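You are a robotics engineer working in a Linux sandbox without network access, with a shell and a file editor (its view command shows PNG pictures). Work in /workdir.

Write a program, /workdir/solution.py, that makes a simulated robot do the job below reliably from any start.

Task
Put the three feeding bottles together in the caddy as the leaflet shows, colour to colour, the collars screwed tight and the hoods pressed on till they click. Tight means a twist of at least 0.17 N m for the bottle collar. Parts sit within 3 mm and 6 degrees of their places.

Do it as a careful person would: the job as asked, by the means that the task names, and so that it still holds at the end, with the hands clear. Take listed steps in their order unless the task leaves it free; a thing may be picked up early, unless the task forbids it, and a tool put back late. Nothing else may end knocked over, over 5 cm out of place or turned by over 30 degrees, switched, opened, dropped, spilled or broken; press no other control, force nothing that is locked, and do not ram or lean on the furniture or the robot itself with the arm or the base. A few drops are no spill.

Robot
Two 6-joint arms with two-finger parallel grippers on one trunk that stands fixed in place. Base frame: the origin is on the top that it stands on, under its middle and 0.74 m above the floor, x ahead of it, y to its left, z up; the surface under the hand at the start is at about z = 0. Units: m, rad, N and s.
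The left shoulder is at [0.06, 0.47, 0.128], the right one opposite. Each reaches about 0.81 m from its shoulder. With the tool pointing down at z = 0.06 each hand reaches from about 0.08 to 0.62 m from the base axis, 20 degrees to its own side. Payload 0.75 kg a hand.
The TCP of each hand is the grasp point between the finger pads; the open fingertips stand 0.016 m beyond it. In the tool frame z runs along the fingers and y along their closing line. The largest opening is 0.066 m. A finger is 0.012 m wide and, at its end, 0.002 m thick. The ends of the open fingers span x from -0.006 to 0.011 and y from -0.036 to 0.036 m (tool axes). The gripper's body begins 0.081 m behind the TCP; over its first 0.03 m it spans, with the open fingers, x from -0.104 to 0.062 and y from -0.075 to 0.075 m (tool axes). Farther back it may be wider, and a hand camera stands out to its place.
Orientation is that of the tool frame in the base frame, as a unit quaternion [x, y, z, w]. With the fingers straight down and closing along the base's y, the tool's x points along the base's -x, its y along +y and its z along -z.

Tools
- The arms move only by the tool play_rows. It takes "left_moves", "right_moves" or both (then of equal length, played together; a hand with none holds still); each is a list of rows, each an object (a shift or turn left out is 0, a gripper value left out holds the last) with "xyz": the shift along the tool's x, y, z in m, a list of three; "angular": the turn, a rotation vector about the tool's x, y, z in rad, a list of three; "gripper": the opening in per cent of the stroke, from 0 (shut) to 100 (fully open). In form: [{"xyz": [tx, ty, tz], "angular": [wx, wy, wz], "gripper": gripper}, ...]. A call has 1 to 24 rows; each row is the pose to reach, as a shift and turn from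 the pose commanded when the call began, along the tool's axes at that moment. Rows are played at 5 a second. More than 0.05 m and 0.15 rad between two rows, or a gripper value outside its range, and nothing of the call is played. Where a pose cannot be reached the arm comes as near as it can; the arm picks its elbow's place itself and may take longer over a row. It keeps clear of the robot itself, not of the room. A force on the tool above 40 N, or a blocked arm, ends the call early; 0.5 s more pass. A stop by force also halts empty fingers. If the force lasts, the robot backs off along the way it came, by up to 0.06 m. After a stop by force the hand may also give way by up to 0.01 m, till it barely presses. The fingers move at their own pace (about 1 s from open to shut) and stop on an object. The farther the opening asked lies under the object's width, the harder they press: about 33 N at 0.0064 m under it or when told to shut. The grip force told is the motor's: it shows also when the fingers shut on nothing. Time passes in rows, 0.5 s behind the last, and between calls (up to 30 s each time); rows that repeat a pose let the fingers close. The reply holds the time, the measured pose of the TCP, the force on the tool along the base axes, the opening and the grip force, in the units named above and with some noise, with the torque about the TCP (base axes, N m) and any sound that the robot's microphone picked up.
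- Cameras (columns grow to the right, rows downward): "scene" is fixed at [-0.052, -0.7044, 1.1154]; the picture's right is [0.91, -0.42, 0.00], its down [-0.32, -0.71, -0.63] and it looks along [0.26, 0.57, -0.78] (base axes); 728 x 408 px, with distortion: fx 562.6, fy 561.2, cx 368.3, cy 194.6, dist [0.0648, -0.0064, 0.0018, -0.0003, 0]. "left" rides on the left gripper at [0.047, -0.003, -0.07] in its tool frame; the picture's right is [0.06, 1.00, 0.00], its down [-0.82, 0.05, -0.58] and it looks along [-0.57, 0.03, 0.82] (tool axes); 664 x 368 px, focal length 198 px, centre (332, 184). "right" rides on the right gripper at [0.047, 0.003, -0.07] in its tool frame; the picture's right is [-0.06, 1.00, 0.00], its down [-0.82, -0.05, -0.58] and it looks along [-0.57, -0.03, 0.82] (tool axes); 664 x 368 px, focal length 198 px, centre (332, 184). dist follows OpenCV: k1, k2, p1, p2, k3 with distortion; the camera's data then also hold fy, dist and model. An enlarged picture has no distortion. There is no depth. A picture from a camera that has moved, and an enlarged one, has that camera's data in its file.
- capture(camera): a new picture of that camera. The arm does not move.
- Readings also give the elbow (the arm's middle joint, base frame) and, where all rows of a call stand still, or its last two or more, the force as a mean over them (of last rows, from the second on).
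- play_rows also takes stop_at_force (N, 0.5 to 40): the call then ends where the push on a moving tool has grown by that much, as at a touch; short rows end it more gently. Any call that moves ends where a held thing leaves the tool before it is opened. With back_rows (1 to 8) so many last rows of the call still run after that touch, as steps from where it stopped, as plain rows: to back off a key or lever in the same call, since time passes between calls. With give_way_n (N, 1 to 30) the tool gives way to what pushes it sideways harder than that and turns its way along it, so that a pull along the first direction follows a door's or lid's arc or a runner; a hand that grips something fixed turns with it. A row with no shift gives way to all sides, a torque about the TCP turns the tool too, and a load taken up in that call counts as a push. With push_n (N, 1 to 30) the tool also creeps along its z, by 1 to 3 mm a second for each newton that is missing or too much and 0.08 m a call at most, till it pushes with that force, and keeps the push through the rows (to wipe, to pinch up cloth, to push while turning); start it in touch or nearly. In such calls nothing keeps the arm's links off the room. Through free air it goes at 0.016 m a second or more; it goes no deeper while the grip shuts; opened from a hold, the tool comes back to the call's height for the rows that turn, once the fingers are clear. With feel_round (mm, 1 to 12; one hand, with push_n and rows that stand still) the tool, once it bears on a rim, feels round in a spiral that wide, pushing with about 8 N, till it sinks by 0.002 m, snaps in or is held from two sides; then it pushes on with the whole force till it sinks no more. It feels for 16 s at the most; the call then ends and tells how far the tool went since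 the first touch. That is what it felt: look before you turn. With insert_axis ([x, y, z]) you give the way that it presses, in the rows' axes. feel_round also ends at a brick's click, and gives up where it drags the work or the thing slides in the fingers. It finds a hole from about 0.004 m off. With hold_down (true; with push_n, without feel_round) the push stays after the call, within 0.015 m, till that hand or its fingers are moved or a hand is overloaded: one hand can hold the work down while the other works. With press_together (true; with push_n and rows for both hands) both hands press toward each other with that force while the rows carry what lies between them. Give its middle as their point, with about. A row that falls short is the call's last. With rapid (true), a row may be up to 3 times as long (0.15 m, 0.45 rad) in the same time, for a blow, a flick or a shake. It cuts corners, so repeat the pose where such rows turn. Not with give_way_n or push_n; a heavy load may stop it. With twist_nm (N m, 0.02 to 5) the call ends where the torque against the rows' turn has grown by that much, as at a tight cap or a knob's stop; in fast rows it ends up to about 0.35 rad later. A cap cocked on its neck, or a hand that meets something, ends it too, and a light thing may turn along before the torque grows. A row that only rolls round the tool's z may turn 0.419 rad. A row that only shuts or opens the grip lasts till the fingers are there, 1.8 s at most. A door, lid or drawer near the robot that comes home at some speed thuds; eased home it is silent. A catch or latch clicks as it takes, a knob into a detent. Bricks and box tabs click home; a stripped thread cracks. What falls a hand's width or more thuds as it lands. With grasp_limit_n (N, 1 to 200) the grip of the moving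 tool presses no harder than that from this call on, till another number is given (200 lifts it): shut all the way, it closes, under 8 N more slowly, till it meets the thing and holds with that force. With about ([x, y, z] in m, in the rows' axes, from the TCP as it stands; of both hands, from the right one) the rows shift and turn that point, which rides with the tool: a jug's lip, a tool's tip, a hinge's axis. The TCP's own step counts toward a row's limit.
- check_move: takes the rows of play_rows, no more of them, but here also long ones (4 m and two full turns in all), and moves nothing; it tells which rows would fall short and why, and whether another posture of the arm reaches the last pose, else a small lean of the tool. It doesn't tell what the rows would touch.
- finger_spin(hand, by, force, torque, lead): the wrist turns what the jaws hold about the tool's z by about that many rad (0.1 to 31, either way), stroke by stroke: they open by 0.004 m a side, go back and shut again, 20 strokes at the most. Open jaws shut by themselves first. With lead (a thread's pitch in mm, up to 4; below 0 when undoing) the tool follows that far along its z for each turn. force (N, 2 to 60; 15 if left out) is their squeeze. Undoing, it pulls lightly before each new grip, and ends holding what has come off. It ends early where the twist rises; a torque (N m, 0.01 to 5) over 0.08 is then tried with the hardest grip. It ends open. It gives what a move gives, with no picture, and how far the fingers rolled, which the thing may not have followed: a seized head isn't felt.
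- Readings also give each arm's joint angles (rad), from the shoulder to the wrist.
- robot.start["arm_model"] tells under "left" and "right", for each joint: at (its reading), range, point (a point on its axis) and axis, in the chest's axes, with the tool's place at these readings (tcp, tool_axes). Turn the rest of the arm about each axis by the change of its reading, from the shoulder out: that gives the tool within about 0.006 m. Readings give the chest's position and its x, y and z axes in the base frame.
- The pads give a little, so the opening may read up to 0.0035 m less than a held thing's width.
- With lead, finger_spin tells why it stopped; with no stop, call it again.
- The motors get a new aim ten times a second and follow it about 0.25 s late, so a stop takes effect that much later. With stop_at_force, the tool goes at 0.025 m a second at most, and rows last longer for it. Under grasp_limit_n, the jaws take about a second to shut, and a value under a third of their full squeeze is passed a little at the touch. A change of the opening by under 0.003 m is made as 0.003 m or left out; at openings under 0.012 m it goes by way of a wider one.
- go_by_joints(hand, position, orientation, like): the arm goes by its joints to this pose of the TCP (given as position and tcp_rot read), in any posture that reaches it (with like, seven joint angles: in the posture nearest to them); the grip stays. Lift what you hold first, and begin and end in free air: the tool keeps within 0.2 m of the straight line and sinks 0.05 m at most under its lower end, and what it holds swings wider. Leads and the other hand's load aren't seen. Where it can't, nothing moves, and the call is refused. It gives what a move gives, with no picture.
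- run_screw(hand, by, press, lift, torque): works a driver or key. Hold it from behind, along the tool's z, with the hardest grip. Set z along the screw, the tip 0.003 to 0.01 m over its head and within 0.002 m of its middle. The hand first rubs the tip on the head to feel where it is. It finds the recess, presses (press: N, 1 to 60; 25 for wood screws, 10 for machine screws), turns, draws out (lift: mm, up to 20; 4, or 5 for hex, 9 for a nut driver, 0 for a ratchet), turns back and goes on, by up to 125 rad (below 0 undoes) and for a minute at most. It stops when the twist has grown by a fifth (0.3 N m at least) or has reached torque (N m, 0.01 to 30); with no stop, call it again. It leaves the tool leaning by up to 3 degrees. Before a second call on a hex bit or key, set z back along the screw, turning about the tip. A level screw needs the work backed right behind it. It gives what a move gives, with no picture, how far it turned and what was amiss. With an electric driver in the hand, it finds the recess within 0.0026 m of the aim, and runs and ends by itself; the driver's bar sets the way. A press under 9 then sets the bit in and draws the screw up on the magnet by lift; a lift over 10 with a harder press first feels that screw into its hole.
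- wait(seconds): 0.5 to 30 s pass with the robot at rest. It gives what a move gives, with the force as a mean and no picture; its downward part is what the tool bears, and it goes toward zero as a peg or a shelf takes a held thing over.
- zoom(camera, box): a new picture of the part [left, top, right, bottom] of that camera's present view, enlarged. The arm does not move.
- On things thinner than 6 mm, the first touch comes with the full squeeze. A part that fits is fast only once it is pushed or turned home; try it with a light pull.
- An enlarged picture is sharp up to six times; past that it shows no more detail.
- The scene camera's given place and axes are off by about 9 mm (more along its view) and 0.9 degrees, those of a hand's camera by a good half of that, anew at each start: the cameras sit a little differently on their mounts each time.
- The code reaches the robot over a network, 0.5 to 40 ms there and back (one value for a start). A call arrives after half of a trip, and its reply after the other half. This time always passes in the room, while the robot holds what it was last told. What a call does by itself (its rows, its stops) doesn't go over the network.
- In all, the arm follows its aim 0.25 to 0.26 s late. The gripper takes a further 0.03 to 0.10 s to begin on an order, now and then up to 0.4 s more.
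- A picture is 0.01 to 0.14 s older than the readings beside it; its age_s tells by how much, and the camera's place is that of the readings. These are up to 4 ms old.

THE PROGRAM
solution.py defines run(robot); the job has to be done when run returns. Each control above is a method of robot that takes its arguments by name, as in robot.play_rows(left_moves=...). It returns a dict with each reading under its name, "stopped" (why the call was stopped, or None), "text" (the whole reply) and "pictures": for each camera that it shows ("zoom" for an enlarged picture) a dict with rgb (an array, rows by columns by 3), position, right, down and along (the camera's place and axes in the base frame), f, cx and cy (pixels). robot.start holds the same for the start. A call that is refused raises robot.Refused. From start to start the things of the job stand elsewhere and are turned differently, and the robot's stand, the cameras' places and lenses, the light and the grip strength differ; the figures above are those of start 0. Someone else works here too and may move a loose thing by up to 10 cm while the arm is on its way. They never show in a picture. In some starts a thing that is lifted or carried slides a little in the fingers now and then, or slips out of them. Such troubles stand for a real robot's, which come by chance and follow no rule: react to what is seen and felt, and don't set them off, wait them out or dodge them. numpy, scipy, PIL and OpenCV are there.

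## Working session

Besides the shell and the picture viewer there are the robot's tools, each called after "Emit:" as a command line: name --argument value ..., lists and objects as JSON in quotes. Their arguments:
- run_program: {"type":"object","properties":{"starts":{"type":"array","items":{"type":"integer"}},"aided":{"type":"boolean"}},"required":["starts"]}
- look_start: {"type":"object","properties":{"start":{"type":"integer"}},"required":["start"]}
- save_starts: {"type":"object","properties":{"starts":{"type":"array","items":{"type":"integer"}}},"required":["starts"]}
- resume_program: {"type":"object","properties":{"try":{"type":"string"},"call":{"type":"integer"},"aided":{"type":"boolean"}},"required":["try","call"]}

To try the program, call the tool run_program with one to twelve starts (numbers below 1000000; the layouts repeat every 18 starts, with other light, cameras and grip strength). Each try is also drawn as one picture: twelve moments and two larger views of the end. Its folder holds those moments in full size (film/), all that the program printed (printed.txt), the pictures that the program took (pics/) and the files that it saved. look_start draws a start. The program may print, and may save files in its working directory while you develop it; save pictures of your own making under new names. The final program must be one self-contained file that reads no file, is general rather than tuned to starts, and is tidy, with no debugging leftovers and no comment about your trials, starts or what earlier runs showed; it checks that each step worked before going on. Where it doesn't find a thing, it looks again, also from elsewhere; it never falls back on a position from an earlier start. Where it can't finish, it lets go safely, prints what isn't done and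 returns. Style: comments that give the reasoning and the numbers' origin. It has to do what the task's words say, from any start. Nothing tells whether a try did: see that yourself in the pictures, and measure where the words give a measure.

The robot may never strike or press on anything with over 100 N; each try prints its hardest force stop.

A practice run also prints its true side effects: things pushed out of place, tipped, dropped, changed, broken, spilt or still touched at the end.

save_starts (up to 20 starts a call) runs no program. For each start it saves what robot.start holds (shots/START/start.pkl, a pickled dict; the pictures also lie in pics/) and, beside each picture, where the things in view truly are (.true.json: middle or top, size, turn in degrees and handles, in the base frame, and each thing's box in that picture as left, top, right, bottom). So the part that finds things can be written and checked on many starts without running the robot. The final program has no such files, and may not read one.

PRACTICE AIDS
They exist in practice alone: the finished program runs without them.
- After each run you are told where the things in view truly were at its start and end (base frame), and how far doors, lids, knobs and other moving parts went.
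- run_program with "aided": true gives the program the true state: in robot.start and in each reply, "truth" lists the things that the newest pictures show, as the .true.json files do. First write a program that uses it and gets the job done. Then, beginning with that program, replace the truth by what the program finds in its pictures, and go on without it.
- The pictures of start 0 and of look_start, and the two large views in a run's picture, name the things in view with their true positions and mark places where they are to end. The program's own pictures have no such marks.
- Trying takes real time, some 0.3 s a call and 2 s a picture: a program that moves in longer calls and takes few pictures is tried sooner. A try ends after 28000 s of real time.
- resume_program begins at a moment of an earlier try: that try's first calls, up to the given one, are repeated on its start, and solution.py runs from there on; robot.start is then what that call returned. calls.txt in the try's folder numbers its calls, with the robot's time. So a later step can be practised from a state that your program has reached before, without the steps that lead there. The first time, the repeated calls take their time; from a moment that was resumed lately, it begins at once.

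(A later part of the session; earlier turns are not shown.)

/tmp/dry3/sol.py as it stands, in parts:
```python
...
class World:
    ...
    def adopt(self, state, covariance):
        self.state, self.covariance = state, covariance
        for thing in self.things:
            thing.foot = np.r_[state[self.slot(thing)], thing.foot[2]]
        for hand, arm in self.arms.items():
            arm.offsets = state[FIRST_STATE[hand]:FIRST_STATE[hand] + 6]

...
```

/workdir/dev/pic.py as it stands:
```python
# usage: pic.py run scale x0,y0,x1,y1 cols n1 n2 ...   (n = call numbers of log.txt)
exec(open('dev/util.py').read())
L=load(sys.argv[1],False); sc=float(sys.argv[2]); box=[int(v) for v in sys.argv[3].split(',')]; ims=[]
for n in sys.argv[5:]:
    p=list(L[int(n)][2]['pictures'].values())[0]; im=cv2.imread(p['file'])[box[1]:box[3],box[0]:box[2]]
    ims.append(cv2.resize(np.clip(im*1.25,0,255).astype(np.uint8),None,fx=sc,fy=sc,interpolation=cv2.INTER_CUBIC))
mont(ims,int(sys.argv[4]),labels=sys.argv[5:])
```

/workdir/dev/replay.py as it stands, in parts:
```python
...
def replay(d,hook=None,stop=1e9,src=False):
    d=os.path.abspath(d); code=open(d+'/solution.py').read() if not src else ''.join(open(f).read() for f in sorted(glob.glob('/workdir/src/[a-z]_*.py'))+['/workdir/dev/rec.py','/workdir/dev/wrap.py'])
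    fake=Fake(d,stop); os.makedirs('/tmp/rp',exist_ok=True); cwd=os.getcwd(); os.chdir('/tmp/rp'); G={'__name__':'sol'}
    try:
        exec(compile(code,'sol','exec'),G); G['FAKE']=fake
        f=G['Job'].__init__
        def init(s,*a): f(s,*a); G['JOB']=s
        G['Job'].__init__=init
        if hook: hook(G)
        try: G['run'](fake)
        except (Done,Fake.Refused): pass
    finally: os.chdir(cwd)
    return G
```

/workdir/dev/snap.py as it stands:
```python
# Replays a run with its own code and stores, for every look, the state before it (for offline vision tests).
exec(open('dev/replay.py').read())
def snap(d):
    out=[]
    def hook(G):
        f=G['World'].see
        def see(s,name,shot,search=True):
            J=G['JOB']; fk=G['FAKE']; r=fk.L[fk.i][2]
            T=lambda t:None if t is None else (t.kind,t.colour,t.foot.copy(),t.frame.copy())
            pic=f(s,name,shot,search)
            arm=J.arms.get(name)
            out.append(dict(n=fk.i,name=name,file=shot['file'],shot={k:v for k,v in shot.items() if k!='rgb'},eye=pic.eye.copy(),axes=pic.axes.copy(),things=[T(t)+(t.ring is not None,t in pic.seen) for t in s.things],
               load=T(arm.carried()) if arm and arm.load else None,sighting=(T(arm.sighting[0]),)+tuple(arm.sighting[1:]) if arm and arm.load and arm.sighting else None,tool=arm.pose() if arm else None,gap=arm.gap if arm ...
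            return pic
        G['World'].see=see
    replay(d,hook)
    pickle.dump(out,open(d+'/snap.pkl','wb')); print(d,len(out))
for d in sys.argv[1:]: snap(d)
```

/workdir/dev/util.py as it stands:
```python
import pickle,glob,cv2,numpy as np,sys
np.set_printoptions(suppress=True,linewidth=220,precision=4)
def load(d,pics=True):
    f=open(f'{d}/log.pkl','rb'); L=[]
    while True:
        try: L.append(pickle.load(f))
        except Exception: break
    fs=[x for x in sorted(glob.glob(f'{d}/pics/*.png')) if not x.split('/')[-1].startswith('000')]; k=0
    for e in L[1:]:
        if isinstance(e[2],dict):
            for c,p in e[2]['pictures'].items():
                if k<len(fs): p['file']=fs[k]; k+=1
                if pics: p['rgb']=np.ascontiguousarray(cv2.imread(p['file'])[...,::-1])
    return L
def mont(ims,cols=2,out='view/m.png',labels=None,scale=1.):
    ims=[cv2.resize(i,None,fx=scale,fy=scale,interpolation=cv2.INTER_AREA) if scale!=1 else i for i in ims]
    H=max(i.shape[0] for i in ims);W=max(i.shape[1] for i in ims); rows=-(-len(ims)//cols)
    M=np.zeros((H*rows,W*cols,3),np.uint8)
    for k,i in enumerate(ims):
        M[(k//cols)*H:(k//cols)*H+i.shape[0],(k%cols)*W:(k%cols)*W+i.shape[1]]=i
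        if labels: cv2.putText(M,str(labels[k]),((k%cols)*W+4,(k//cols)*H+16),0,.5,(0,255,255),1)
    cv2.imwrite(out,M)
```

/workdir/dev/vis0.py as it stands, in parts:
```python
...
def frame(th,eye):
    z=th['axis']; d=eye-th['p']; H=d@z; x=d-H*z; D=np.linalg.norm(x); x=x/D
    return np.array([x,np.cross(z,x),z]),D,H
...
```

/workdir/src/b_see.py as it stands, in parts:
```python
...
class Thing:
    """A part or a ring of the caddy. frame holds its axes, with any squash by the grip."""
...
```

```bash
cd /workdir && cat > dev/sum.sh <<'EOF'
#!/bin/bash
# usage: sum.sh 019 [max lines]
for d in /workdir/runs/$1_start*; do echo "== ${d##*/} $(tail -1 $d/log.txt) surveys $(grep -c SURVEY $d/log.txt) setdowns $(grep -c SET_DOWN $d/log.txt) snaps $(grep -c heard=snap $d/log.txt)"
grep "SNAG\|WATCH tipped\|REFUSED\|stopped=[^N]\|heard=[^sN]\|REMEASURE\|Traceback" $d/log.txt | cut -c1-200 | awk '!s[substr($0,index($0," "))]++' | head -${2:-8}; done
EOF
chmod +x dev/sum.sh; dev/sum.sh 019 7; for s in 18 19 20 21 22 23 24 25 26 27 28 29; do awk -v s=$s '/MEASURE/{ if (prev !~ /grip/) print s,$0 } {prev=$0}' runs/019_start$s/log.txt | head -5; done
```

```text
== 019_start18 END 484 calls 817.6 s; real 2517 cpu 104 surveys 1 setdowns 2 snaps 3
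#416 SNAG in take: the green hood is not where it stood
== 019_start19 END 509 calls 832.9 s; real 2537 cpu 116 surveys 1 setdowns 2 snaps 3
== 019_start20 END 472 calls 775.4 s; real 2386 cpu 91 surveys 1 setdowns 0 snaps 3
#162 SNAG in take: the fingers did not get the teat
== 019_start21 END 523 calls 877.5 s; real 2679 cpu 113 surveys 2 setdowns 2 snaps 3
#139 SNAG in take: the fingers did not get the vent
== 019_start22 END 695 calls 1160.8 s; real 3369 cpu 189 surveys 7 setdowns 2 snaps 2
#448 WATCH tipped {'name': 'bottle hood', 'centre': [0.297, 0.259, 0.148], 'size': [0.052, 0.052, 0.049], 'yaw': 15.0, 'tilt': 22, 'foot_top_z': [0.112, 0.184]}
#451 WATCH tipped {'name': 'bottle hood', 'centre': [0.294, 0.259, 0.147], 'size': [0.052, 0.052, 0.049], 'yaw': 15.0, 'tilt': 24, 'foot_top_z': [0.11, 0.184]}
#455 SNAG in leave: the green hood has come off its bottle
== 019_start23 END 457 calls 744.8 s; real 2378 cpu 91 surveys 1 setdowns 0 snaps 3
#119 SNAG in take: the fingers did not get the vent
== 019_start24 END 458 calls 737.9 s; real 2291 cpu 94 surveys 1 setdowns 0 snaps 3
== 019_start25 END 503 calls 847.5 s; real 2465 cpu 112 surveys 2 setdowns 1 snaps 3
#133 SNAG in take: the fingers did not get the vent
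== 019_start26 END 394 calls 604.6 s; real 1963 cpu 117 surveys 1 setdowns 57 snaps 0
#165 SNAG in measure_load: the teat does not show in the fingers
#186 SNAG in leave: the teat has come off its bottle
#219 WATCH tipped {'name': 'bottle teat', 'centre': [0.307, 0.006, 0.167], 'size': [0.037, 0.037, 0.038], 'yaw': -137.0, 'tilt': 46, 'foot_top_z': [0.137, 0.196]}
#222 WATCH tipped {'name': 'bottle teat', 'centre': [0.307, 0.004, 0.218], 'size': [0.037, 0.037, 0.038], 'yaw': -138.0, 'tilt': 45, 'foot_top_z': [0.189, 0.247]}
#223 WATCH tipped {'name': 'bottle teat', 'centre': [0.335, -0.351, 0.219], 'size': [0.037, 0.037, 0.038], 'yaw': -176.0, 'tilt': 44, 'foot_top_z': [0.19, 0.249]}
#225 WATCH tipped {'name': 'bottle teat', 'centre': [0.334, -0.351, 0.219], 'size': [0.037, 0.037, 0.038], 'yaw': -176.0, 'tilt': 44, 'foot_top_z': [0.19, 0.248]}
#394 WATCH tipped {'name': 'bottle teat', 'centre': [0.344, -0.558, 0.264], 'size': [0.037, 0.037, 0.038], 'yaw': 147.0, 'tilt': 29, 'foot_top_z': [0.237, 0.292]}
== 019_start27 END 491 calls 815.2 s; real 2529 cpu 104 surveys 1 setdowns 2 snaps 3
#190 SNAG in take: something is in the way to the teat
== 019_start28 END 625 calls 1026.2 s; real 2850 cpu 183 surveys 7 setdowns 1 snaps 2
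#213 WATCH tipped {'name': 'bottle teat', 'centre': [0.461, -0.095, 0.011], 'size': [0.037, 0.037, 0.038], 'yaw': 21.0, 'tilt': 112, 'foot_top_z': [-0.021, 0.042]}
#213 play_rows t=340.8 stopped=stopped in row 14 (right hand): the held thing left the tool; the commanded pose is now the measured one heard=thud
#213 SNAG in put: the move was stopped: stopped in row 14 (right hand): the held thing left the tool; the commanded pose is now the measured one
#557 SNAG in put: the orange ring is not where it stood
== 019_start29 END 526 calls 837.8 s; real 2616 cpu 112 surveys 2 setdowns 0 snaps 3
#119 SNAG in take: the fingers did not get the vent
26   #178 MEASURE moved [-2.3 -4.9 0.5] n=84 scale [1.   1.   0.79]
28   #73 MEASURE moved [1.6 2.0 -6.8] n=49 scale [1.01 1.   1.  ]
28   #563 MEASURE moved [0.7 1.3 -0.1] n=83 scale [1.02 1.   1.  ]
```

```bash
cd /workdir && awk '/^#157|^#158|^#159|#160/{f=1} f&&!/WATCH in hand/{print} /#226/{exit}' runs/019_start26/log.txt | cut -c1-175 | head -64
```

```text
#157 t=239.8 TAKE right teat[0.196 -0.156 -0.000] [0.34 1.16 0.02 0.00 0.25]
  #160 look z=0.226 seen 16/18 | teat T[200 -157 0] y58 t0 e[-4 1 -0]
  #162 look z=0.094 seen 13/18 | teat T[200 -157 0] y58 t0 e[-4 1 -0]
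  #164 grip 4 p [196.8 -154.4 24.4] gap 0.0231 F [-2.3, -3.2, -0.5] M [0.21, -0.14, 0.11]
#165 SNAG in measure_load: the teat does not show in the fingers
  #166 grip 0.053 p [196.9 -154.0 24.6] gap 0.0534 F [-0.1, -2.2, 2.5] M [-0.26, 0.16, -0.05]
  #168 look z=0.222 seen 15/18 | teat T[199 -157 0] y57 t0 e[-4 2 0]
#168 t=263.7 TAKE right teat[0.195 -0.155 0.000] [0.34 1.16 0.02 0.00 0.25]
  #170 look z=0.224 seen 16/18 | teat T[199 -157 0] y57 t0 e[-4 2 0]
  #172 look z=0.095 seen 13/18 | teat T[199 -157 0] y57 t0 e[-4 2 0]
  #174 grip 4 p [195.3 -154.1 23.3] gap 0.0234 F [1.2, 0.5, 0.2] M [-0.07, 0.03, 0.05]
  #175 MEASURE moved [-0.2 0.0 -0.5] n=102 scale [1.   1.   0.85]
  #175 look z=0.023 seen 8/17 gap 0.0234 load [7.0 -0.8 23.2] tilt [-0.0 -0.0] z=-0.5 TRUE z=0 tilt 0 err [-2 1 -1]
#175 t=275.9 PUT right purple ring[0.308 0.013 0.000]
  #178 MEASURE moved [-2.3 -4.9 0.5] n=84 scale [1.   1.   0.79]
  #178 look z=0.224 seen 9/17 gap 0.0237 load [12.0 -0.9 21.4] tilt [-0.6 -1.8] z=200.5 off [-2.1 -4.9] vent seen TRUE off [1 0] TRUE z=195 tilt 2 err [-4 -4 5]
  #180 look z=0.160 seen 6/17 gap 0.0237 load [12.0 -0.9 21.4] tilt [0.2 -0.3] z=136.3 off [-1.5 1.5] vent seen TRUE off [1 7] TRUE z=130 tilt 4 err [-4 -5 6]
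  #181 inch [-3.8 0.0 3.6] got [-5 0 7 -2 -5 -1] z=133.7
  #182 look z=0.157 seen 5/17 gap 0.0237 load [12.0 -0.9 21.5] tilt [0.2 -0.4] z=134.9 off [1.3 0.2] vent seen TRUE off [4 6] TRUE z=128 tilt 4 err [-4 -6 7]
  #183 inch [0.0 10.6 0.0] got [0 7 -5 0 4 0] z=131.6
  #183 release at [310.0 11.9 131.6]
  #184 grip 0.053 p [312.4 18.6 155.2] gap 0.0534 F [1.6, 3.0, 0.5] M [-0.17, 0.15, 0.0]
  #186 look z=0.225 seen 12/18 | ring T[309 12 0] y-92 t0 e[0 3 0] | bottle T[308 12 5] y-173 t0 e[-2 -0 0] | vent UNSEEN T[308 12 97] y-22 t0 e[-1 -0 0] | teat UNSEEN T[313 1
#186 SNAG in leave: the teat has come off its bottle
#186 t=291.2 TAKE left teat[0.369 0.355 0.000] [0.33 -0.36 0.02 0.00 0.25]
  #190 look z=0.225 seen 9/17 | teat T[368 355 0] y61 t0 e[1 0 0]
  #192 look z=0.093 seen 3/17 | teat T[368 355 0] y61 t0 e[1 -0 0]
  #194 grip 4 p [369.9 354.1 24.1] gap 0.0228 F [-1.7, 0.2, 0.6] M [0.04, 0.26, 0.03]
  #195 MEASURE moved [0.3 0.7 -0.0] n=109 scale [1.   1.   0.83]
  #195 look z=0.024 seen 0/16 gap 0.0228 load [6.9 0.9 22.6] tilt [-0.0 -0.0] z=-0.0 TRUE z=0 tilt 0 err [0 0 -0]
#195 t=310.8 PUT left orange ring[0.311 0.107 0.000]
  #198 look z=0.226 seen 9/16 gap 0.0237 load [6.9 0.9 22.6] tilt [0.2 0.0] z=201.7 off [0.5 2.9] vent seen TRUE off [0 3] TRUE z=201 tilt 0 err [-1 0 1]
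  #200 look z=0.161 seen 11/16 gap 0.0237 load [6.9 0.8 22.6] tilt [-0.0 0.0] z=136.9 off [0.6 0.5] vent seen TRUE off [0 0] TRUE z=136 tilt 0 err [-1 1 1]
  #201 inch [0.0 19.9 0.0] got [2 21 0 -2 0 0] z=128.1
  #201 release at [311.3 104.4 128.1]
  #202 grip 0.053 p [311.3 102.7 151.6] gap 0.0525 F [2.3, -3.0, -1.5] M [-0.12, -0.18, 0.0]
  #204 look z=0.225 seen 11/17 | ring UNSEEN T[312 107 0] y-92 t0 e[-1 -0 0] | bottle T[312 106 5] y178 t0 e[-1 -0 0] | vent UNSEEN T[312 105 97] y-157 t0 e[-1 -0 0] | teat T[
  #204 leave teat fast=True aside [0.5 -0.0] turn 0.0
#204 t=325.1 TAKE right teat[0.448 -0.005 -0.000] [0.61 0.88 0.02 0.00 0.25]
  #208 look z=0.226 seen 9/17
  #210 look z=0.093 seen 5/18 | teat T[449 -4 0] y-133 t0 e[-1 -1 -0]
  #214 grip 4 p [449.6 -5.5 26.2] gap 0.0249 F [7.1, 8.4, 0.1] M [-0.22, 0.25, -0.04]
  #215 MEASURE moved [-0.0 0.5 0.3] n=113 scale [1.   1.   0.89]
  #215 look z=0.026 seen 1/17 gap 0.0249 load [7.0 -0.7 26.2] tilt [-0.0 0.0] z=0.3 TRUE z=0 tilt 0 err [-1 -1 0]
#215 t=349.2 PUT right purple ring[0.307 0.012 0.000]
  #218 look z=0.223 seen 8/16 gap 0.0249 load [7.0 -0.7 26.2] tilt [-0.1 -0.1] z=196.1 off [-1.9 2.7] vent unseen TRUE off [-2 2] TRUE z=196 tilt 1 err [-1 0 0]
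#219 WATCH tipped {'name': 'bottle teat', 'centre': [0.307, 0.006, 0.167], 'size': [0.037, 0.037, 0.038], 'yaw': -137.0, 'tilt': 46, 'foot_top_z': [0.137, 0.196]}
#220 SNAG in measure_load: the teat does not show in the fingers
#222 WATCH tipped {'name': 'bottle teat', 'centre': [0.307, 0.004, 0.218], 'size': [0.037, 0.037, 0.038], 'yaw': -138.0, 'tilt': 45, 'foot_top_z': [0.189, 0.247]}
#222 t=360.7 SET_DOWN right [0.34 -0.35 0.00]
#223 WATCH tipped {'name': 'bottle teat', 'centre': [0.335, -0.351, 0.219], 'size': [0.037, 0.037, 0.038], 'yaw': -176.0, 'tilt': 44, 'foot_top_z': [0.19, 0.249]}
#224 SNAG in measure_load: the teat does not show in the fingers
#225 WATCH tipped {'name': 'bottle teat', 'centre': [0.334, -0.351, 0.219], 'size': [0.037, 0.037, 0.038], 'yaw': -176.0, 'tilt': 44, 'foot_top_z': [0.19, 0.248]}
#225 t=367.8 SET_DOWN right [0.34 -0.35 0.00]
#227 SNAG in measure_load: the teat does not show in the fingers
#228 t=372.2 SET_DOWN right [0.34 -0.35 0.00]
#230 SNAG in measure_load: the teat does not show in the fingers
#231 t=376.4 SET_DOWN right [0.34 -0.35 0.00]
#233 SNAG in measure_load: the teat does not show in the fingers
#234 t=380.7 SET_DOWN right [0.34 -0.35 0.00]
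#236 SNAG in measure_load: the teat does not show in the fingers
#237 t=384.9 SET_DOWN right [0.34 -0.35 0.00]
#239 SNAG in measure_load: the teat does not show in the fingers
#240 t=389.1 SET_DOWN right [0.34 -0.35 0.00]
```

```bash
cd /workdir && awk '/#42[0-9]/{f=1} f&&!/WATCH in hand/{print} /#456/{exit}' runs/019_start22/log.txt | cut -c1-185 | head -40
```

```text
  #420 lean_on 0 p [299.9 58.5 145.7] gap 0.0501 F [3.5, 6.1, 1.2] M [-0.15, 0.18, 0.01]
  #420 release at [299.3 55.8 120.9]
  #421 grip 0.066 p [300.1 58.0 144.9] gap 0.066 F [7.1, 15.9, 4.6] M [-0.21, 0.17, 0.01]
  #423 look z=0.225 seen 9/18 | ring UNSEEN T[297 59 0] y-93 t0 e[2 -1 0] | bottle T[297 60 5] y89 t0 e[2 -0 0] | vent UNSEEN T[296 60 97] y-44 t0 e[3 -0 0] | teat UNSEEN T[297 60 124] 
  #423 leave purple hood fast=True aside [-1.1 -2.6] turn 0.0
#423 t=680.3 TAKE left green hood[0.101 0.049 0.000] [0.42 -1.47 0.02 -0.20 0.37]
  #428 look z=0.225 seen 4/18 | hood T[99 50 0] y-35 t0 e[2 -1 0]
  #430 look z=0.095 seen 1/18 | hood T[99 50 0] y-35 t0 e[2 -1 0]
  #432 grip 10 p [102.5 47.5 24.4] gap 0.049 F [-1.1, 1.4, 0.3] M [0.07, -0.04, -0.08]
  #433 MEASURE moved [1.8 0.8 1.3] n=110 scale [1.   1.   0.95]
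  #433 look z=0.024 seen 0/17 gap 0.0490 load [8.2 0.4 20.6] tilt [-0.0 0.0] z=1.3 TRUE z=0 tilt 0 err [3 -1 1]
#433 t=704.0 PUT left green ring[0.307 0.247 -0.000]
  #436 look z=0.225 seen 8/17 gap 0.0488 load [8.2 0.4 20.6] tilt [0.4 -0.5] z=202.0 off [1.6 -0.0] collar seen TRUE off [3 -1] TRUE z=199 tilt 2 err [0 -0 3]
  #438 grip 0 p [309.0 246.2 161.0] gap 0.0506 F [-3.2, 4.1, -2.3] M [-0.05, -0.04, -0.01]
  #439 MEASURE moved [7.2 -5.9 -7.0] n=74 scale [1.14 1.   1.  ]
  #439 look z=0.161 seen 8/17 gap 0.0506 load [2.0 0.8 30.5] tilt [-0.3 1.0] z=131.0 off [9.6 -6.2] collar seen TRUE off [4 -1] TRUE z=135 tilt 2 err [7 -6 -4]
  #440 inch [-5.4 -63.1 37.0] got [-5 -56 32 4 0 -2] z=138.9
  #441 look z=0.168 seen 7/17 gap 0.0506 load [2.0 0.8 30.5] tilt [-1.3 1.9] z=137.8 off [2.0 -0.4] collar seen TRUE off [-4 5] TRUE z=142 tilt 2 err [7 -7 -4]
  #442 inch [-3.2 -10.8 6.4] got [0 0 0 0 0 0] z=138.8
  #443 look z=0.168 seen 7/17 gap 0.0506 load [2.0 0.8 30.5] tilt [-1.3 1.9] z=137.9 off [1.7 -0.3] collar seen TRUE off [-5 5] TRUE z=142 tilt 2 err [8 -6 -4]
  #444 inch [-2.7 -9.6 5.6] got [0 -1 1 0 0 0] z=138.7
  #445 look z=0.168 seen 7/17 gap 0.0506 load [2.0 0.8 30.5] tilt [-1.3 2.0] z=137.8 off [1.6 -0.4] collar seen TRUE off [-5 5] TRUE z=142 tilt 2 err [8 -6 -4]
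  #446 inch [0.0 32.3 0.0] got [0 33 0 0 -2 0] z=127.8
#447 t=724.6 PRESS left
#448 WATCH tipped {'name': 'bottle hood', 'centre': [0.297, 0.259, 0.148], 'size': [0.052, 0.052, 0.049], 'yaw': 15.0, 'tilt': 22, 'foot_top_z': [0.112, 0.184]}
  #448 lean_on 15 p [300.9 253.0 148.0] gap 0.0506 F [-2.8, 3.7, 7.7] M [-0.18, -0.33, 0.02]
  #449 lean_on 22 p [300.3 253.5 147.8] gap 0.0506 F [-3.2, 2.6, 14.4] M [-0.11, -0.27, -0.01]
  #450 lean_on 27 p [300.0 253.4 147.2] gap 0.0506 F [5.8, -4.9, 25.3] M [0.05, 0.07, 0.01]
#451 WATCH tipped {'name': 'bottle hood', 'centre': [0.294, 0.259, 0.147], 'size': [0.052, 0.052, 0.049], 'yaw': 15.0, 'tilt': 24, 'foot_top_z': [0.11, 0.184]}
  #451 lean_on 32 p [298.5 253.5 146.3] gap 0.0506 F [1.1, -1.5, 21.9] M [-0.29, -0.25, 0.02]
  #452 lean_on 0 p [299.2 253.5 146.5] gap 0.0506 F [0.5, -0.5, 2.8] M [0.18, 0.3, 0.02]
  #452 release at [305.8 248.7 117.0]
  #453 grip 0.066 p [299.2 253.5 146.5] gap 0.0655 F [-2.0, 1.6, 0.5] M [0.14, 0.24, -0.01]
  #455 look z=0.225 seen 7/18 | ring UNSEEN T[307 249 0] y-93 t0 e[0 -1 -0] | bottle T[305 249 5] y-80 t0 e[2 -2 0] | vent UNSEEN T[305 249 97] y-177 t0 e[3 -1 0] | teat UNSEEN T[304 24
#455 SNAG in leave: the green hood has come off its bottle
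#455 t=735.5 TAKE right orange hood[0.486 -0.288 -0.000] [0.46 0.40 0.02 0.00 0.25]
  #458 look z=0.222 seen 1/17 | hood T[484 -285 0] y106 t0 e[2 -3 -0]
  #460 look z=0.093 seen 0/17 | hood UNSEEN T[484 -285 0] y106 t0 e[2 -3 -0]
  #462 grip 10 p [486.2 -286.9 24.9] gap 0.049 F [-3.5, -2.1, -0.3] M [0.06, 0.03, -0.01]
  #463 MEASURE moved [-1.9 -1.2 3.5] n=124 scale [1.   1.   0.96]
```

```bash
cd /workdir && cat > dev/moves.py <<'EOF'
# aided runs: when did the caddy or a loose thing move?
exec(open('dev/util.py').read())
for d in sys.argv[1:]:
    L=load(d,False); last=None
    for i,(n,k,r) in enumerate(L):
        if not isinstance(r,dict): continue
        for t in r.get('truth') or []:
            if t['name']=='bottle caddy':
                c=np.r_[t['centre'][:2],t['yaw']*.002]
                if last is not None and np.linalg.norm(c-last[1])>.003: print(d[-8:],'#',last[0],'->',i,n,last[1],c,r.get('left_position'),r.get('right_position'))
                last=i,c
EOF
python dev/moves.py runs/019_start*; awk '/#54[89]|#55[0-9]/{f=1} f&&!/WATCH in hand/{print} /#566/{exit}' runs/019_start28/log.txt | cut -c1-185 | head -16; grep -h -B4 "SNAG in take" runs/019_start{18,20,23,27}/log.txt | grep -v WATCH | cut -c1-150
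```

```text
_start28 # 516 -> 517 play_rows [ 0.331 -0.006 -0.162] [ 0.312 -0.007 -0.18 ] [0.3163, 0.1001, 0.1134] [0.3462, -0.5594, 0.27]
  #548 look z=0.094 seen 1/17 | hood T[480 -402 0] y-136 t0 e[-1 -2 -0]
  #550 grip 10 p [480.3 -402.8 22.0] gap 0.0486 F [0.9, 0.7, -0.5] M [0.09, -0.08, -0.07]
  #551 MEASURE moved [-0.8 -0.2 1.6] n=124 scale [1.   1.   0.96]
  #551 look z=0.022 seen 0/16 gap 0.0486 load [6.4 0.2 18.3] tilt [-0.0 0.0] z=1.6 TRUE z=0 tilt 0 err [-1 -2 2]
#551 t=909.1 PUT right orange ring[0.329 -0.007 0.000]
  #554 look z=0.225 seen 3/16 gap 0.0486 load [6.4 0.2 18.3] tilt [0.2 0.1] z=205.3 off [0.2 -2.3] collar unseen TRUE off [16 -1] TRUE z=205 tilt 0 err [3 -2 0]
  #556 grip 0 p [328.7 -5.0 157.0] gap 0.0504 F [9.4, 15.1, 6.5] M [-0.33, 0.12, 0.0]
  #557 look z=0.157 seen 2/16 gap 0.0504 load [6.4 0.2 18.3] tilt [-0.1 -0.3] z=137.2 off [0.2 -0.5] collar unseen TRUE off [19 5] TRUE z=126 tilt 20 err [0 -6 11]
#557 SNAG in put: the orange ring is not where it stood
#559 t=924.7 SET_DOWN right [0.16 -0.18 0.00]
  #561 look z=0.225 seen 4/16 gap 0.0504 load [6.4 0.2 18.3] tilt [-0.1 -0.2] z=204.8 TRUE z=194 tilt 20 err [0 -6 11]
  #563 MEASURE moved [0.7 1.3 -0.1] n=83 scale [1.02 1.   1.  ]
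  #563 look z=0.047 seen 4/16 gap 0.0504 load [5.0 -0.1 18.8] tilt [1.7 4.6] z=27.6 TRUE z=16 tilt 20 err [1 -5 12]
  #564 release at [156.0 -182.9 1.2]
  #565 grip 0.066 p [155.2 -185.0 20.1] gap 0.066 F [0.9, -0.8, -3.0] M [0.18, 0.02, -0.02]
#566 t=936.6 TAKE right orange hood[0.156 -0.183 0.000] [0.30 1.25 0.02 0.00 0.25]
  #409 leave purple hood fast=True aside [0.8 -0.5] turn 0.0
#409 t=681.5 TAKE left green hood[0.532 0.071 -0.000] [0.62 -0.70 0.02 0.00 0.25]
  #414 look z=0.227 seen 2/18
  #416 look z=0.094 seen 0/18 | hood UNSEEN T[514 168 0] y-22 t1 e[18 -97 -0]
#416 SNAG in take: the green hood is not where it stood
--
  #157 look z=0.226 seen 15/18 | teat T[223 208 0] y156 t0 e[-1 1 0]
  #159 look z=0.094 seen 10/18 | teat T[223 208 0] y156 t0 e[-1 1 0]
  #161 grip 4 p [222.8 207.4 26.5] gap 0.0 F [-1.3, 1.4, -3.0] M [-0.09, -0.07, -0.01]
  #162 grip 0.053 p [223.1 206.8 27.3] gap 0.0531 F [-1.2, 1.9, -2.5] M [-0.14, -0.09, 0.01]
#162 SNAG in take: the fingers did not get the teat
--
  #114 look z=0.224 seen 5/18 | vent T[493 194 0] y-171 t0 e[1 3 -0]
  #116 look z=0.104 seen 2/18 | vent T[493 194 0] y-171 t0 e[1 3 -0]
  #118 grip 200 p [495.2 198.1 36.5] gap 0.0 F [6.2, -4.7, 0.0] M [0.18, 0.34, 0.07]
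  #119 grip 0.053 p [495.6 197.8 36.6] gap 0.0528 F [5.1, -3.3, -0.3] M [0.12, 0.32, 0.01]
#119 SNAG in take: the fingers did not get the vent
--
  #188 look z=0.225 seen 13/18 | ring T[356 257 0] y-103 t0 e[-5 2 0] | bottle T[357 258 5] y-108 t0 e[-6 1 0] | vent UNSEEN T[357 257 97] y-15 t0 e[-
  #188 leave teat fast=True aside [-0.1 -0.3] turn 0.0
#188 t=307.3 TAKE left teat[0.389 -0.062 0.000] [0.63 -1.02 0.02 0.00 0.25]
  #190 look z=0.226 seen 6/18
#190 SNAG in take: something is in the way to the teat
```

```bash
cd /workdir && awk '/#50[0-9]/{f=1} f&&!/WATCH in hand/{print} /#523/{exit}' runs/019_start28/log.txt | cut -c1-205 | head -24; python - <<'EOF'
exec(open('dev/util.py').read())
L=load('runs/019_start28',False)
for i in range(513,520):
    n,k,r=L[i]; print(i,n,len(k.get('left_moves') or []),r.get('left_position'),r.get('left_joint angles'),r.get('left_wrist_force'))
EOF
```

```text
  #502 grip 0 p [318.9 86.6 125.2] gap 0.0504 F [10.1, -13.7, 5.4] M [0.24, 0.16, -0.02]
  #503 lean_on 23 p [318.6 86.2 123.2] gap 0.0499 F [5.3, -7.5, 21.7] M [0.02, -0.26, 0.0]
  #504 roll 0.3 p [317.5 87.7 120.2] gap 0.0494 F [2.5, -3.7, 18.4] M [-0.32, -0.32, 0.05]
  #505 roll 0.3 p [320.1 90.6 118.7] gap 0.0494 F [5.0, -4.0, 18.9] M [0.06, -0.14, 0.06]
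  #506 roll 0.3 p [321.2 90.9 117.8] gap 0.0494 F [2.7, -0.5, 15.6] M [-0.11, -0.25, 0.03]
  #507 lean_on 0 p [320.9 90.8 118.1] gap 0.0494 F [9.7, -11.5, 7.8] M [0.45, 0.34, -0.03]
  #508 grip 0.066 p [319.8 90.1 116.1] gap 0.066 F [6.3, -9.7, 2.9] M [0.31, 0.05, -0.02]
  #509 roll -3.6 p [318.5 90.9 114.7] gap 0.066 F [3.2, -4.3, -0.7] M [0.05, -0.02, -0.02]
  #513 grip 0 p [317.2 88.1 122.6] gap 0.0502 F [5.2, -7.0, 0.1] M [-0.09, -0.06, 0.01]
  #514 lean_on 23 p [316.6 89.0 118.3] gap 0.0494 F [12.0, -13.8, 23.0] M [0.1, -0.16, 0.04]
  #515 roll 0.3 p [315.1 90.5 115.8] gap 0.0494 F [4.3, -3.4, 16.7] M [-0.33, -0.25, 0.07]
  #516 roll 0.3 p [316.6 92.8 111.1] gap 0.0473 F [-0.4, 4.1, 12.7] M [-0.22, -0.37, 0.14]
  #517 roll 0.3 p [319.0 92.6 111.2] gap 0.0473 F [8.6, -10.1, 15.6] M [0.19, -0.26, 0.32]
  #518 lean_on 0 p [318.9 92.0 109.9] gap 0.0471 F [7.7, -10.7, 6.1] M [0.51, 0.09, -0.11]
  #519 grip 0.066 p [317.2 92.0 106.5] gap 0.066 F [6.7, -10.2, 2.1] M [0.26, 0.07, 0.03]
  #520 roll -3.6 p [315.8 92.7 106.5] gap 0.066 F [-2.9, 2.1, -3.7] M [-0.12, -0.21, 0.0]
  #524 grip 0 p [315.8 87.7 119.6] gap 0.0502 F [1.0, -1.8, 0.4] M [-0.17, -0.18, -0.01]
  #525 lean_on 23 p [314.5 88.9 116.0] gap 0.0494 F [7.4, -9.9, 23.6] M [0.14, -0.01, 0.02]
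  #526 roll 0.3 p [315.1 89.4 115.1] gap 0.0494 F [3.0, -4.3, 19.1] M [-0.19, -0.31, 0.04]
  #527 roll 0.3 p [313.8 90.0 114.7] gap 0.0494 F [1.3, -1.1, 17.8] M [0.13, -0.28, 0.02]
  #528 roll 0.3 p [313.5 89.4 113.2] gap 0.0494 F [3.5, -5.3, 17.8] M [0.2, 0.01, 0.34]
  #529 lean_on 0 p [313.2 89.2 113.2] gap 0.0494 F [3.0, -3.2, 3.3] M [-0.03, -0.14, -0.07]
  #530 grip 0.066 p [312.3 88.8 111.8] gap 0.066 F [6.7, -7.8, 3.8] M [0.31, 0.09, -0.06]
  #531 roll -3.6 p [310.9 89.1 111.8] gap 0.066 F [5.7, -7.3, 1.9] M [0.26, 0.06, -0.05]
513 play_rows 4 [0.3144, 0.0958, 0.1248] [0.958, 0.38, 0.0, 1.391, 0.035, 1.41, 1.812] [5.2, -7.0, 0.1]
514 play_rows 5 [0.3136, 0.0964, 0.1206] [0.958, 0.374, 0.0, 1.415, 0.035, 1.384, 1.808] [12.0, -13.8, 23.0]
515 play_rows 4 [0.3127, 0.0983, 0.1187] [0.958, 0.377, 0.0, 1.419, 0.037, 1.389, 0.62] [4.3, -3.4, 16.7]
516 play_rows 4 [0.314, 0.1003, 0.1138] [0.955, 0.386, 0.0, 1.421, 0.031, 1.391, -0.572] [-0.4, 4.1, 12.7]
517 play_rows 4 [0.3163, 0.1001, 0.1134] [0.951, 0.387, 0.0, 1.419, 0.031, 1.386, -1.758] [8.6, -10.1, 15.6]
518 play_rows 5 [0.3164, 0.0992, 0.1127] [0.949, 0.384, 0.0, 1.428, 0.038, 1.372, -1.77] [7.7, -10.7, 6.1]
519 play_rows 4 [0.3148, 0.0992, 0.1097] [0.949, 0.384, 0.0, 1.44, 0.045, 1.36, -1.772] [6.7, -10.2, 2.1]
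```

```bash
cd /workdir && cat > dev/screws.py <<'EOF'
import re,sys,glob
for d in sorted(glob.glob(f'runs/{sys.argv[1]}_start*')):
    cur=None
    import pickle
    for l in open(d+'/log.txt'):
        if 'SECURE' in l: cur=[]; z0=None
        m=re.match(r'\s+#\d+ (\w+) (\S*) p \[(.*?)\] gap (\S+) F \[(.*?)\] M \[(.*?)\]',l)
        if cur is not None and m:
            k=m[1]; z=float(m[3].split()[2]); F=float(m[5].split(',')[2]); M=float(m[6].split(',')[2])
            if k=='grip' and m[2]=='0': z0=z; cur.append('|')
            if k=='roll' and float(m[4])<.06: cur.append(f'{M*100:.0f}'); last=F
            if k=='lean_on' and m[2]=='0': cur.append(f'({z-z0:.0f},{last:.0f}N)')
        if cur is not None and 'leave' in l:
            if 'collar' in l: print(d[-3:],' '.join(cur))
            cur=None
EOF
python dev/screws.py 019; python - <<'EOF'
exec(open('dev/util.py').read())
for s in range(18,30):
    L=load(f'runs/019_start{s}',False); print(s,[max(r.get(h+'_grasp_force',0) for n,k,r in L if isinstance(r,dict)) for h in('left','right')],end='; ')
EOF
```

```text
t18 | 7 12 0 (-5,15N) | 0 1 5 (-2,23N) | 5 37 39 (-3,18N) | 39 (-2,20N)
t18 | 7 5 4 (-4,17N) | 5 6 4 (-2,17N) | 6 43 35 (-2,16N) | 46 (-3,21N)
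t18 | 5 3 4 (-3,18N) | 9 6 4 (-4,18N) | 5 39 40 (-4,20N) | 45 (-1,16N)
t19 | 6 3 -1 (-3,21N) | 9 3 2 (-2,15N) | 3 25 29 (-2,22N) | 27 (-3,18N)
t19 | 3 7 5 (-4,11N) | 3 10 7 (-4,17N) | 7 38 34 (-2,22N) | 30 (-2,19N)
t19 | 3 11 5 (-3,24N) | 4 8 7 (-3,20N) | -2 27 27 (-2,18N) | 46 (0,20N)
t20 | -1 6 6 (-3,21N) | 1 7 4 (-3,14N) | 9 32 31 (-2,14N) | 46 (0,24N)
t20 | 1 8 4 (-3,15N) | 2 6 2 (-4,15N) | 1 31 29 (-1,20N) | 33 (-0,25N)
t20 | 2 9 9 (-5,17N) | 7 11 13 (-3,18N) | 5 36 31 (-2,20N) | 43 (-2,24N)
t21 | 3 6 9 (-2,15N) | 6 3 5 (-3,13N) | 7 35 42 (-2,17N) | 36 (1,20N)
t21 | 5 5 -1 (-2,13N) | 4 -1 -2 (-2,17N) | 5 23 26 (-2,16N) | 28 30 (-3,14N)
t21 | 0 9 2 (-3,22N) | 5 6 4 (-2,14N) | 3 29 24 (-4,19N) | 32 39 37 (-0,20N)
t22 | 11 8 3 (-5,24N) | 3 4 11 (-4,25N) | 2 40 37 (-4,21N) | 35 (-1,18N)
t22 | 6 8 4 (-2,17N) | 2 9 9 (-2,15N) | 6 40 34 (-3,17N) | 32 (-2,22N)
t22 | 3 4 5 (-4,23N) | 7 8 5 (-5,17N) | 3 39 37 (-2,20N) | 39 (-1,22N)
t23 | 10 7 8 (-2,17N) | 7 4 5 (-4,20N) | 8 32 23 (-3,22N) | 34 24 28 (-8,13N) | 34 37 (-3,20N)
t23 | 5 6 5 (-4,16N) | 8 3 9 (-4,17N) | 3 31 36 (-4,25N) | 32 (-2,17N)
t23 | 8 5 4 (-2,17N) | 9 5 3 (-3,18N) | 3 28 36 (-2,22N) | 32 (-2,20N)
t24 | 7 -1 8 (-4,18N) | 2 5 5 (-3,18N) | 6 33 39 (-7,10N) | 33 (-1,20N)
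t24 | 7 2 6 (-3,12N) | 8 2 4 (-0,18N) | 8 36 37 (-4,16N) | 34 (-2,14N)
t24 | 9 6 7 (-2,21N) | 3 4 6 (-4,18N) | 0 36 32 (-4,13N) | 32 (-2,17N)
t25 | 1 7 1 (-3,25N) | 4 7 5 (-2,16N) | 9 35 33 (-1,18N) | 36 (-1,21N)
t25 | 2 5 -2 (-3,20N) | 8 3 7 (-2,20N) | 2 36 39 (-3,19N) | 38 (-0,25N)
t25 | -1 8 5 (-2,21N) | 5 10 1 (-3,19N) | 3 32 29 (-3,20N) | 43 (-1,26N)
t27 | 5 6 9 (-3,22N) | 5 9 7 (-3,22N) | 4 41 32 (-3,16N) | 33 (-1,16N)
t27 | 8 9 9 (-2,18N) | 6 6 6 (-4,16N) | 5 33 39 (-3,19N) | 38 (-1,16N)
t27 | 2 8 6 (-4,14N) | 7 10 6 (-1,15N) | 2 34 42 (-2,21N) | 46 (-1,17N)
t28 | 6 5 2 (-7,17N) | 5 6 4 (-2,19N) | 8 30 29 (-5,12N) | 37 (3,27N)
t28 | 5 6 3 (-7,16N) | 7 14 32 (-13,16N) | 4 2 34 (-6,18N) | 38 45 (-6,16N)
t29 | 6 6 6 (-6,13N) | 6 5 9 (-4,14N) | 6 38 35 (-4,14N) | 36 (-0,16N)
t29 | 4 6 8 (-0,22N) | 5 5 9 (-3,17N) | 5 37 29 (-9,13N) | 40 (-2,14N)
t29 | 10 4 3 (-3,14N) | 10 8 4 (-4,16N) | 8 32 31 (-3,19N) | 34 (-4,18N)
18 [34.1, 33.3]; 19 [33.5, 33.2]; 20 [28.6, 28.8]; 21 [27.7, 27.4]; 22 [33.4, 33.2]; 23 [33.5, 33.5]; 24 [34.0, 33.5]; 25 [33.6, 33.3]; 26 [33.5, 4.8]; 27 [28.8, 28.3]; 28 [33.8, 33.8]; 29 [32.6, 32.5]; 
```

```bash
cd /workdir && cat > dev/state.py <<'EOF'

# ---- development: job state as plain data ----
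def dump_state(J):
    W=J.world; T=W.things
    th=[dict(kind=t.kind,colour=t.colour,foot=t.foot.copy(),frame=t.frame.copy(),trust=t.trust,fast=t.fast,turn=t.turn,stack=[T.index(x) for x in t.stack],ring=T.index(t.ring) if t.ring else None) for t in T]
    return dict(things=th,state=W.state.copy(),cov=W.covariance.copy(),leaflet=W.leaflet,mounts=W.mounts,cmd={h:a.command for h,a in J.arms.items()},surveys=J.surveys)
def load_state(J,S):
    W=J.world; W.things=T=[Thing(t['kind'],t['colour'],t['foot'],t['frame']) for t in S['things']]
    for t,d in zip(T,S['things']): t.trust,t.fast,t.turn=d['trust'],d['fast'],d['turn']; t.stack=[T[i] for i in d['stack']]; t.ring=None if d['ring'] is None else T[d['ring']]
    W.adopt(S['state'],S['cov']); W.leaflet=S['leaflet']; W.mounts=S['mounts']; J.surveys=S['surveys']
    for h,a in J.arms.items(): a.command=S['cmd'][h]
EOF
python - <<'EOF'
s=open('/workdir/dev/snap.py').read()
s=s.replace("        G['World'].see=see\n","""        G['World'].see=see
        exec(open('/workdir/dev/state.py').read(),G); adv=G['Job'].advance
        def advance(s,*a): states[G['FAKE'].i]=G['dump_state'](s); return adv(s,*a)
        G['Job'].advance=advance
""").replace("    out=[]\n","    out=[]; states={}\n").replace("    pickle.dump(out,","    pickle.dump(states,open(d+'/states.pkl','wb')); pickle.dump(out,")
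s=s.replace("replay(d,hook)","replay(d,hook,int(os.environ.get('STOP',10**9)))")
open('/workdir/dev/snap.py','w').write(s)
s=open('/workdir/dev/replay.py').read()
s=s.replace("os.makedirs('/tmp/rp',exist_ok=True); cwd=os.getcwd(); os.chdir('/tmp/rp')","rp=os.environ.get('RP','/tmp/rp'); os.makedirs(rp,exist_ok=True); cwd=os.getcwd(); os.chdir(rp)")
open('/workdir/dev/replay.py','w').write(s)
EOF
export OMP_NUM_THREADS=1 OPENBLAS_NUM_THREADS=1
(RP=/tmp/rp1 nohup python dev/snap.py runs/019_start{28,26,18,19,20,21} > /tmp/s1.log 2>&1 &) ; (RP=/tmp/rp2 nohup python dev/snap.py runs/019_start{22,23,24,25,27,29} > /tmp/s2.log 2>&1 &) ; sed -n 210,216p runs/019_start28/calls.txt | cut -c1-150; python dev/pic.py runs/019_start28 1 0,0,664,368 2 $(grep -A40 -m2 SURVEY runs/019_start28/log.txt | tail -36 | grep look | awk '{print substr($1,2)}' | sed -n '8p;10p;12p;13p')
```

```text
210 334.2 s play_rows
211 334.2 s capture
212 336.9 s play_rows
213 340.8 s play_rows
214 342.8 s wait
215 343.5 s go_by_joints
216 348.5 s play_rows
```

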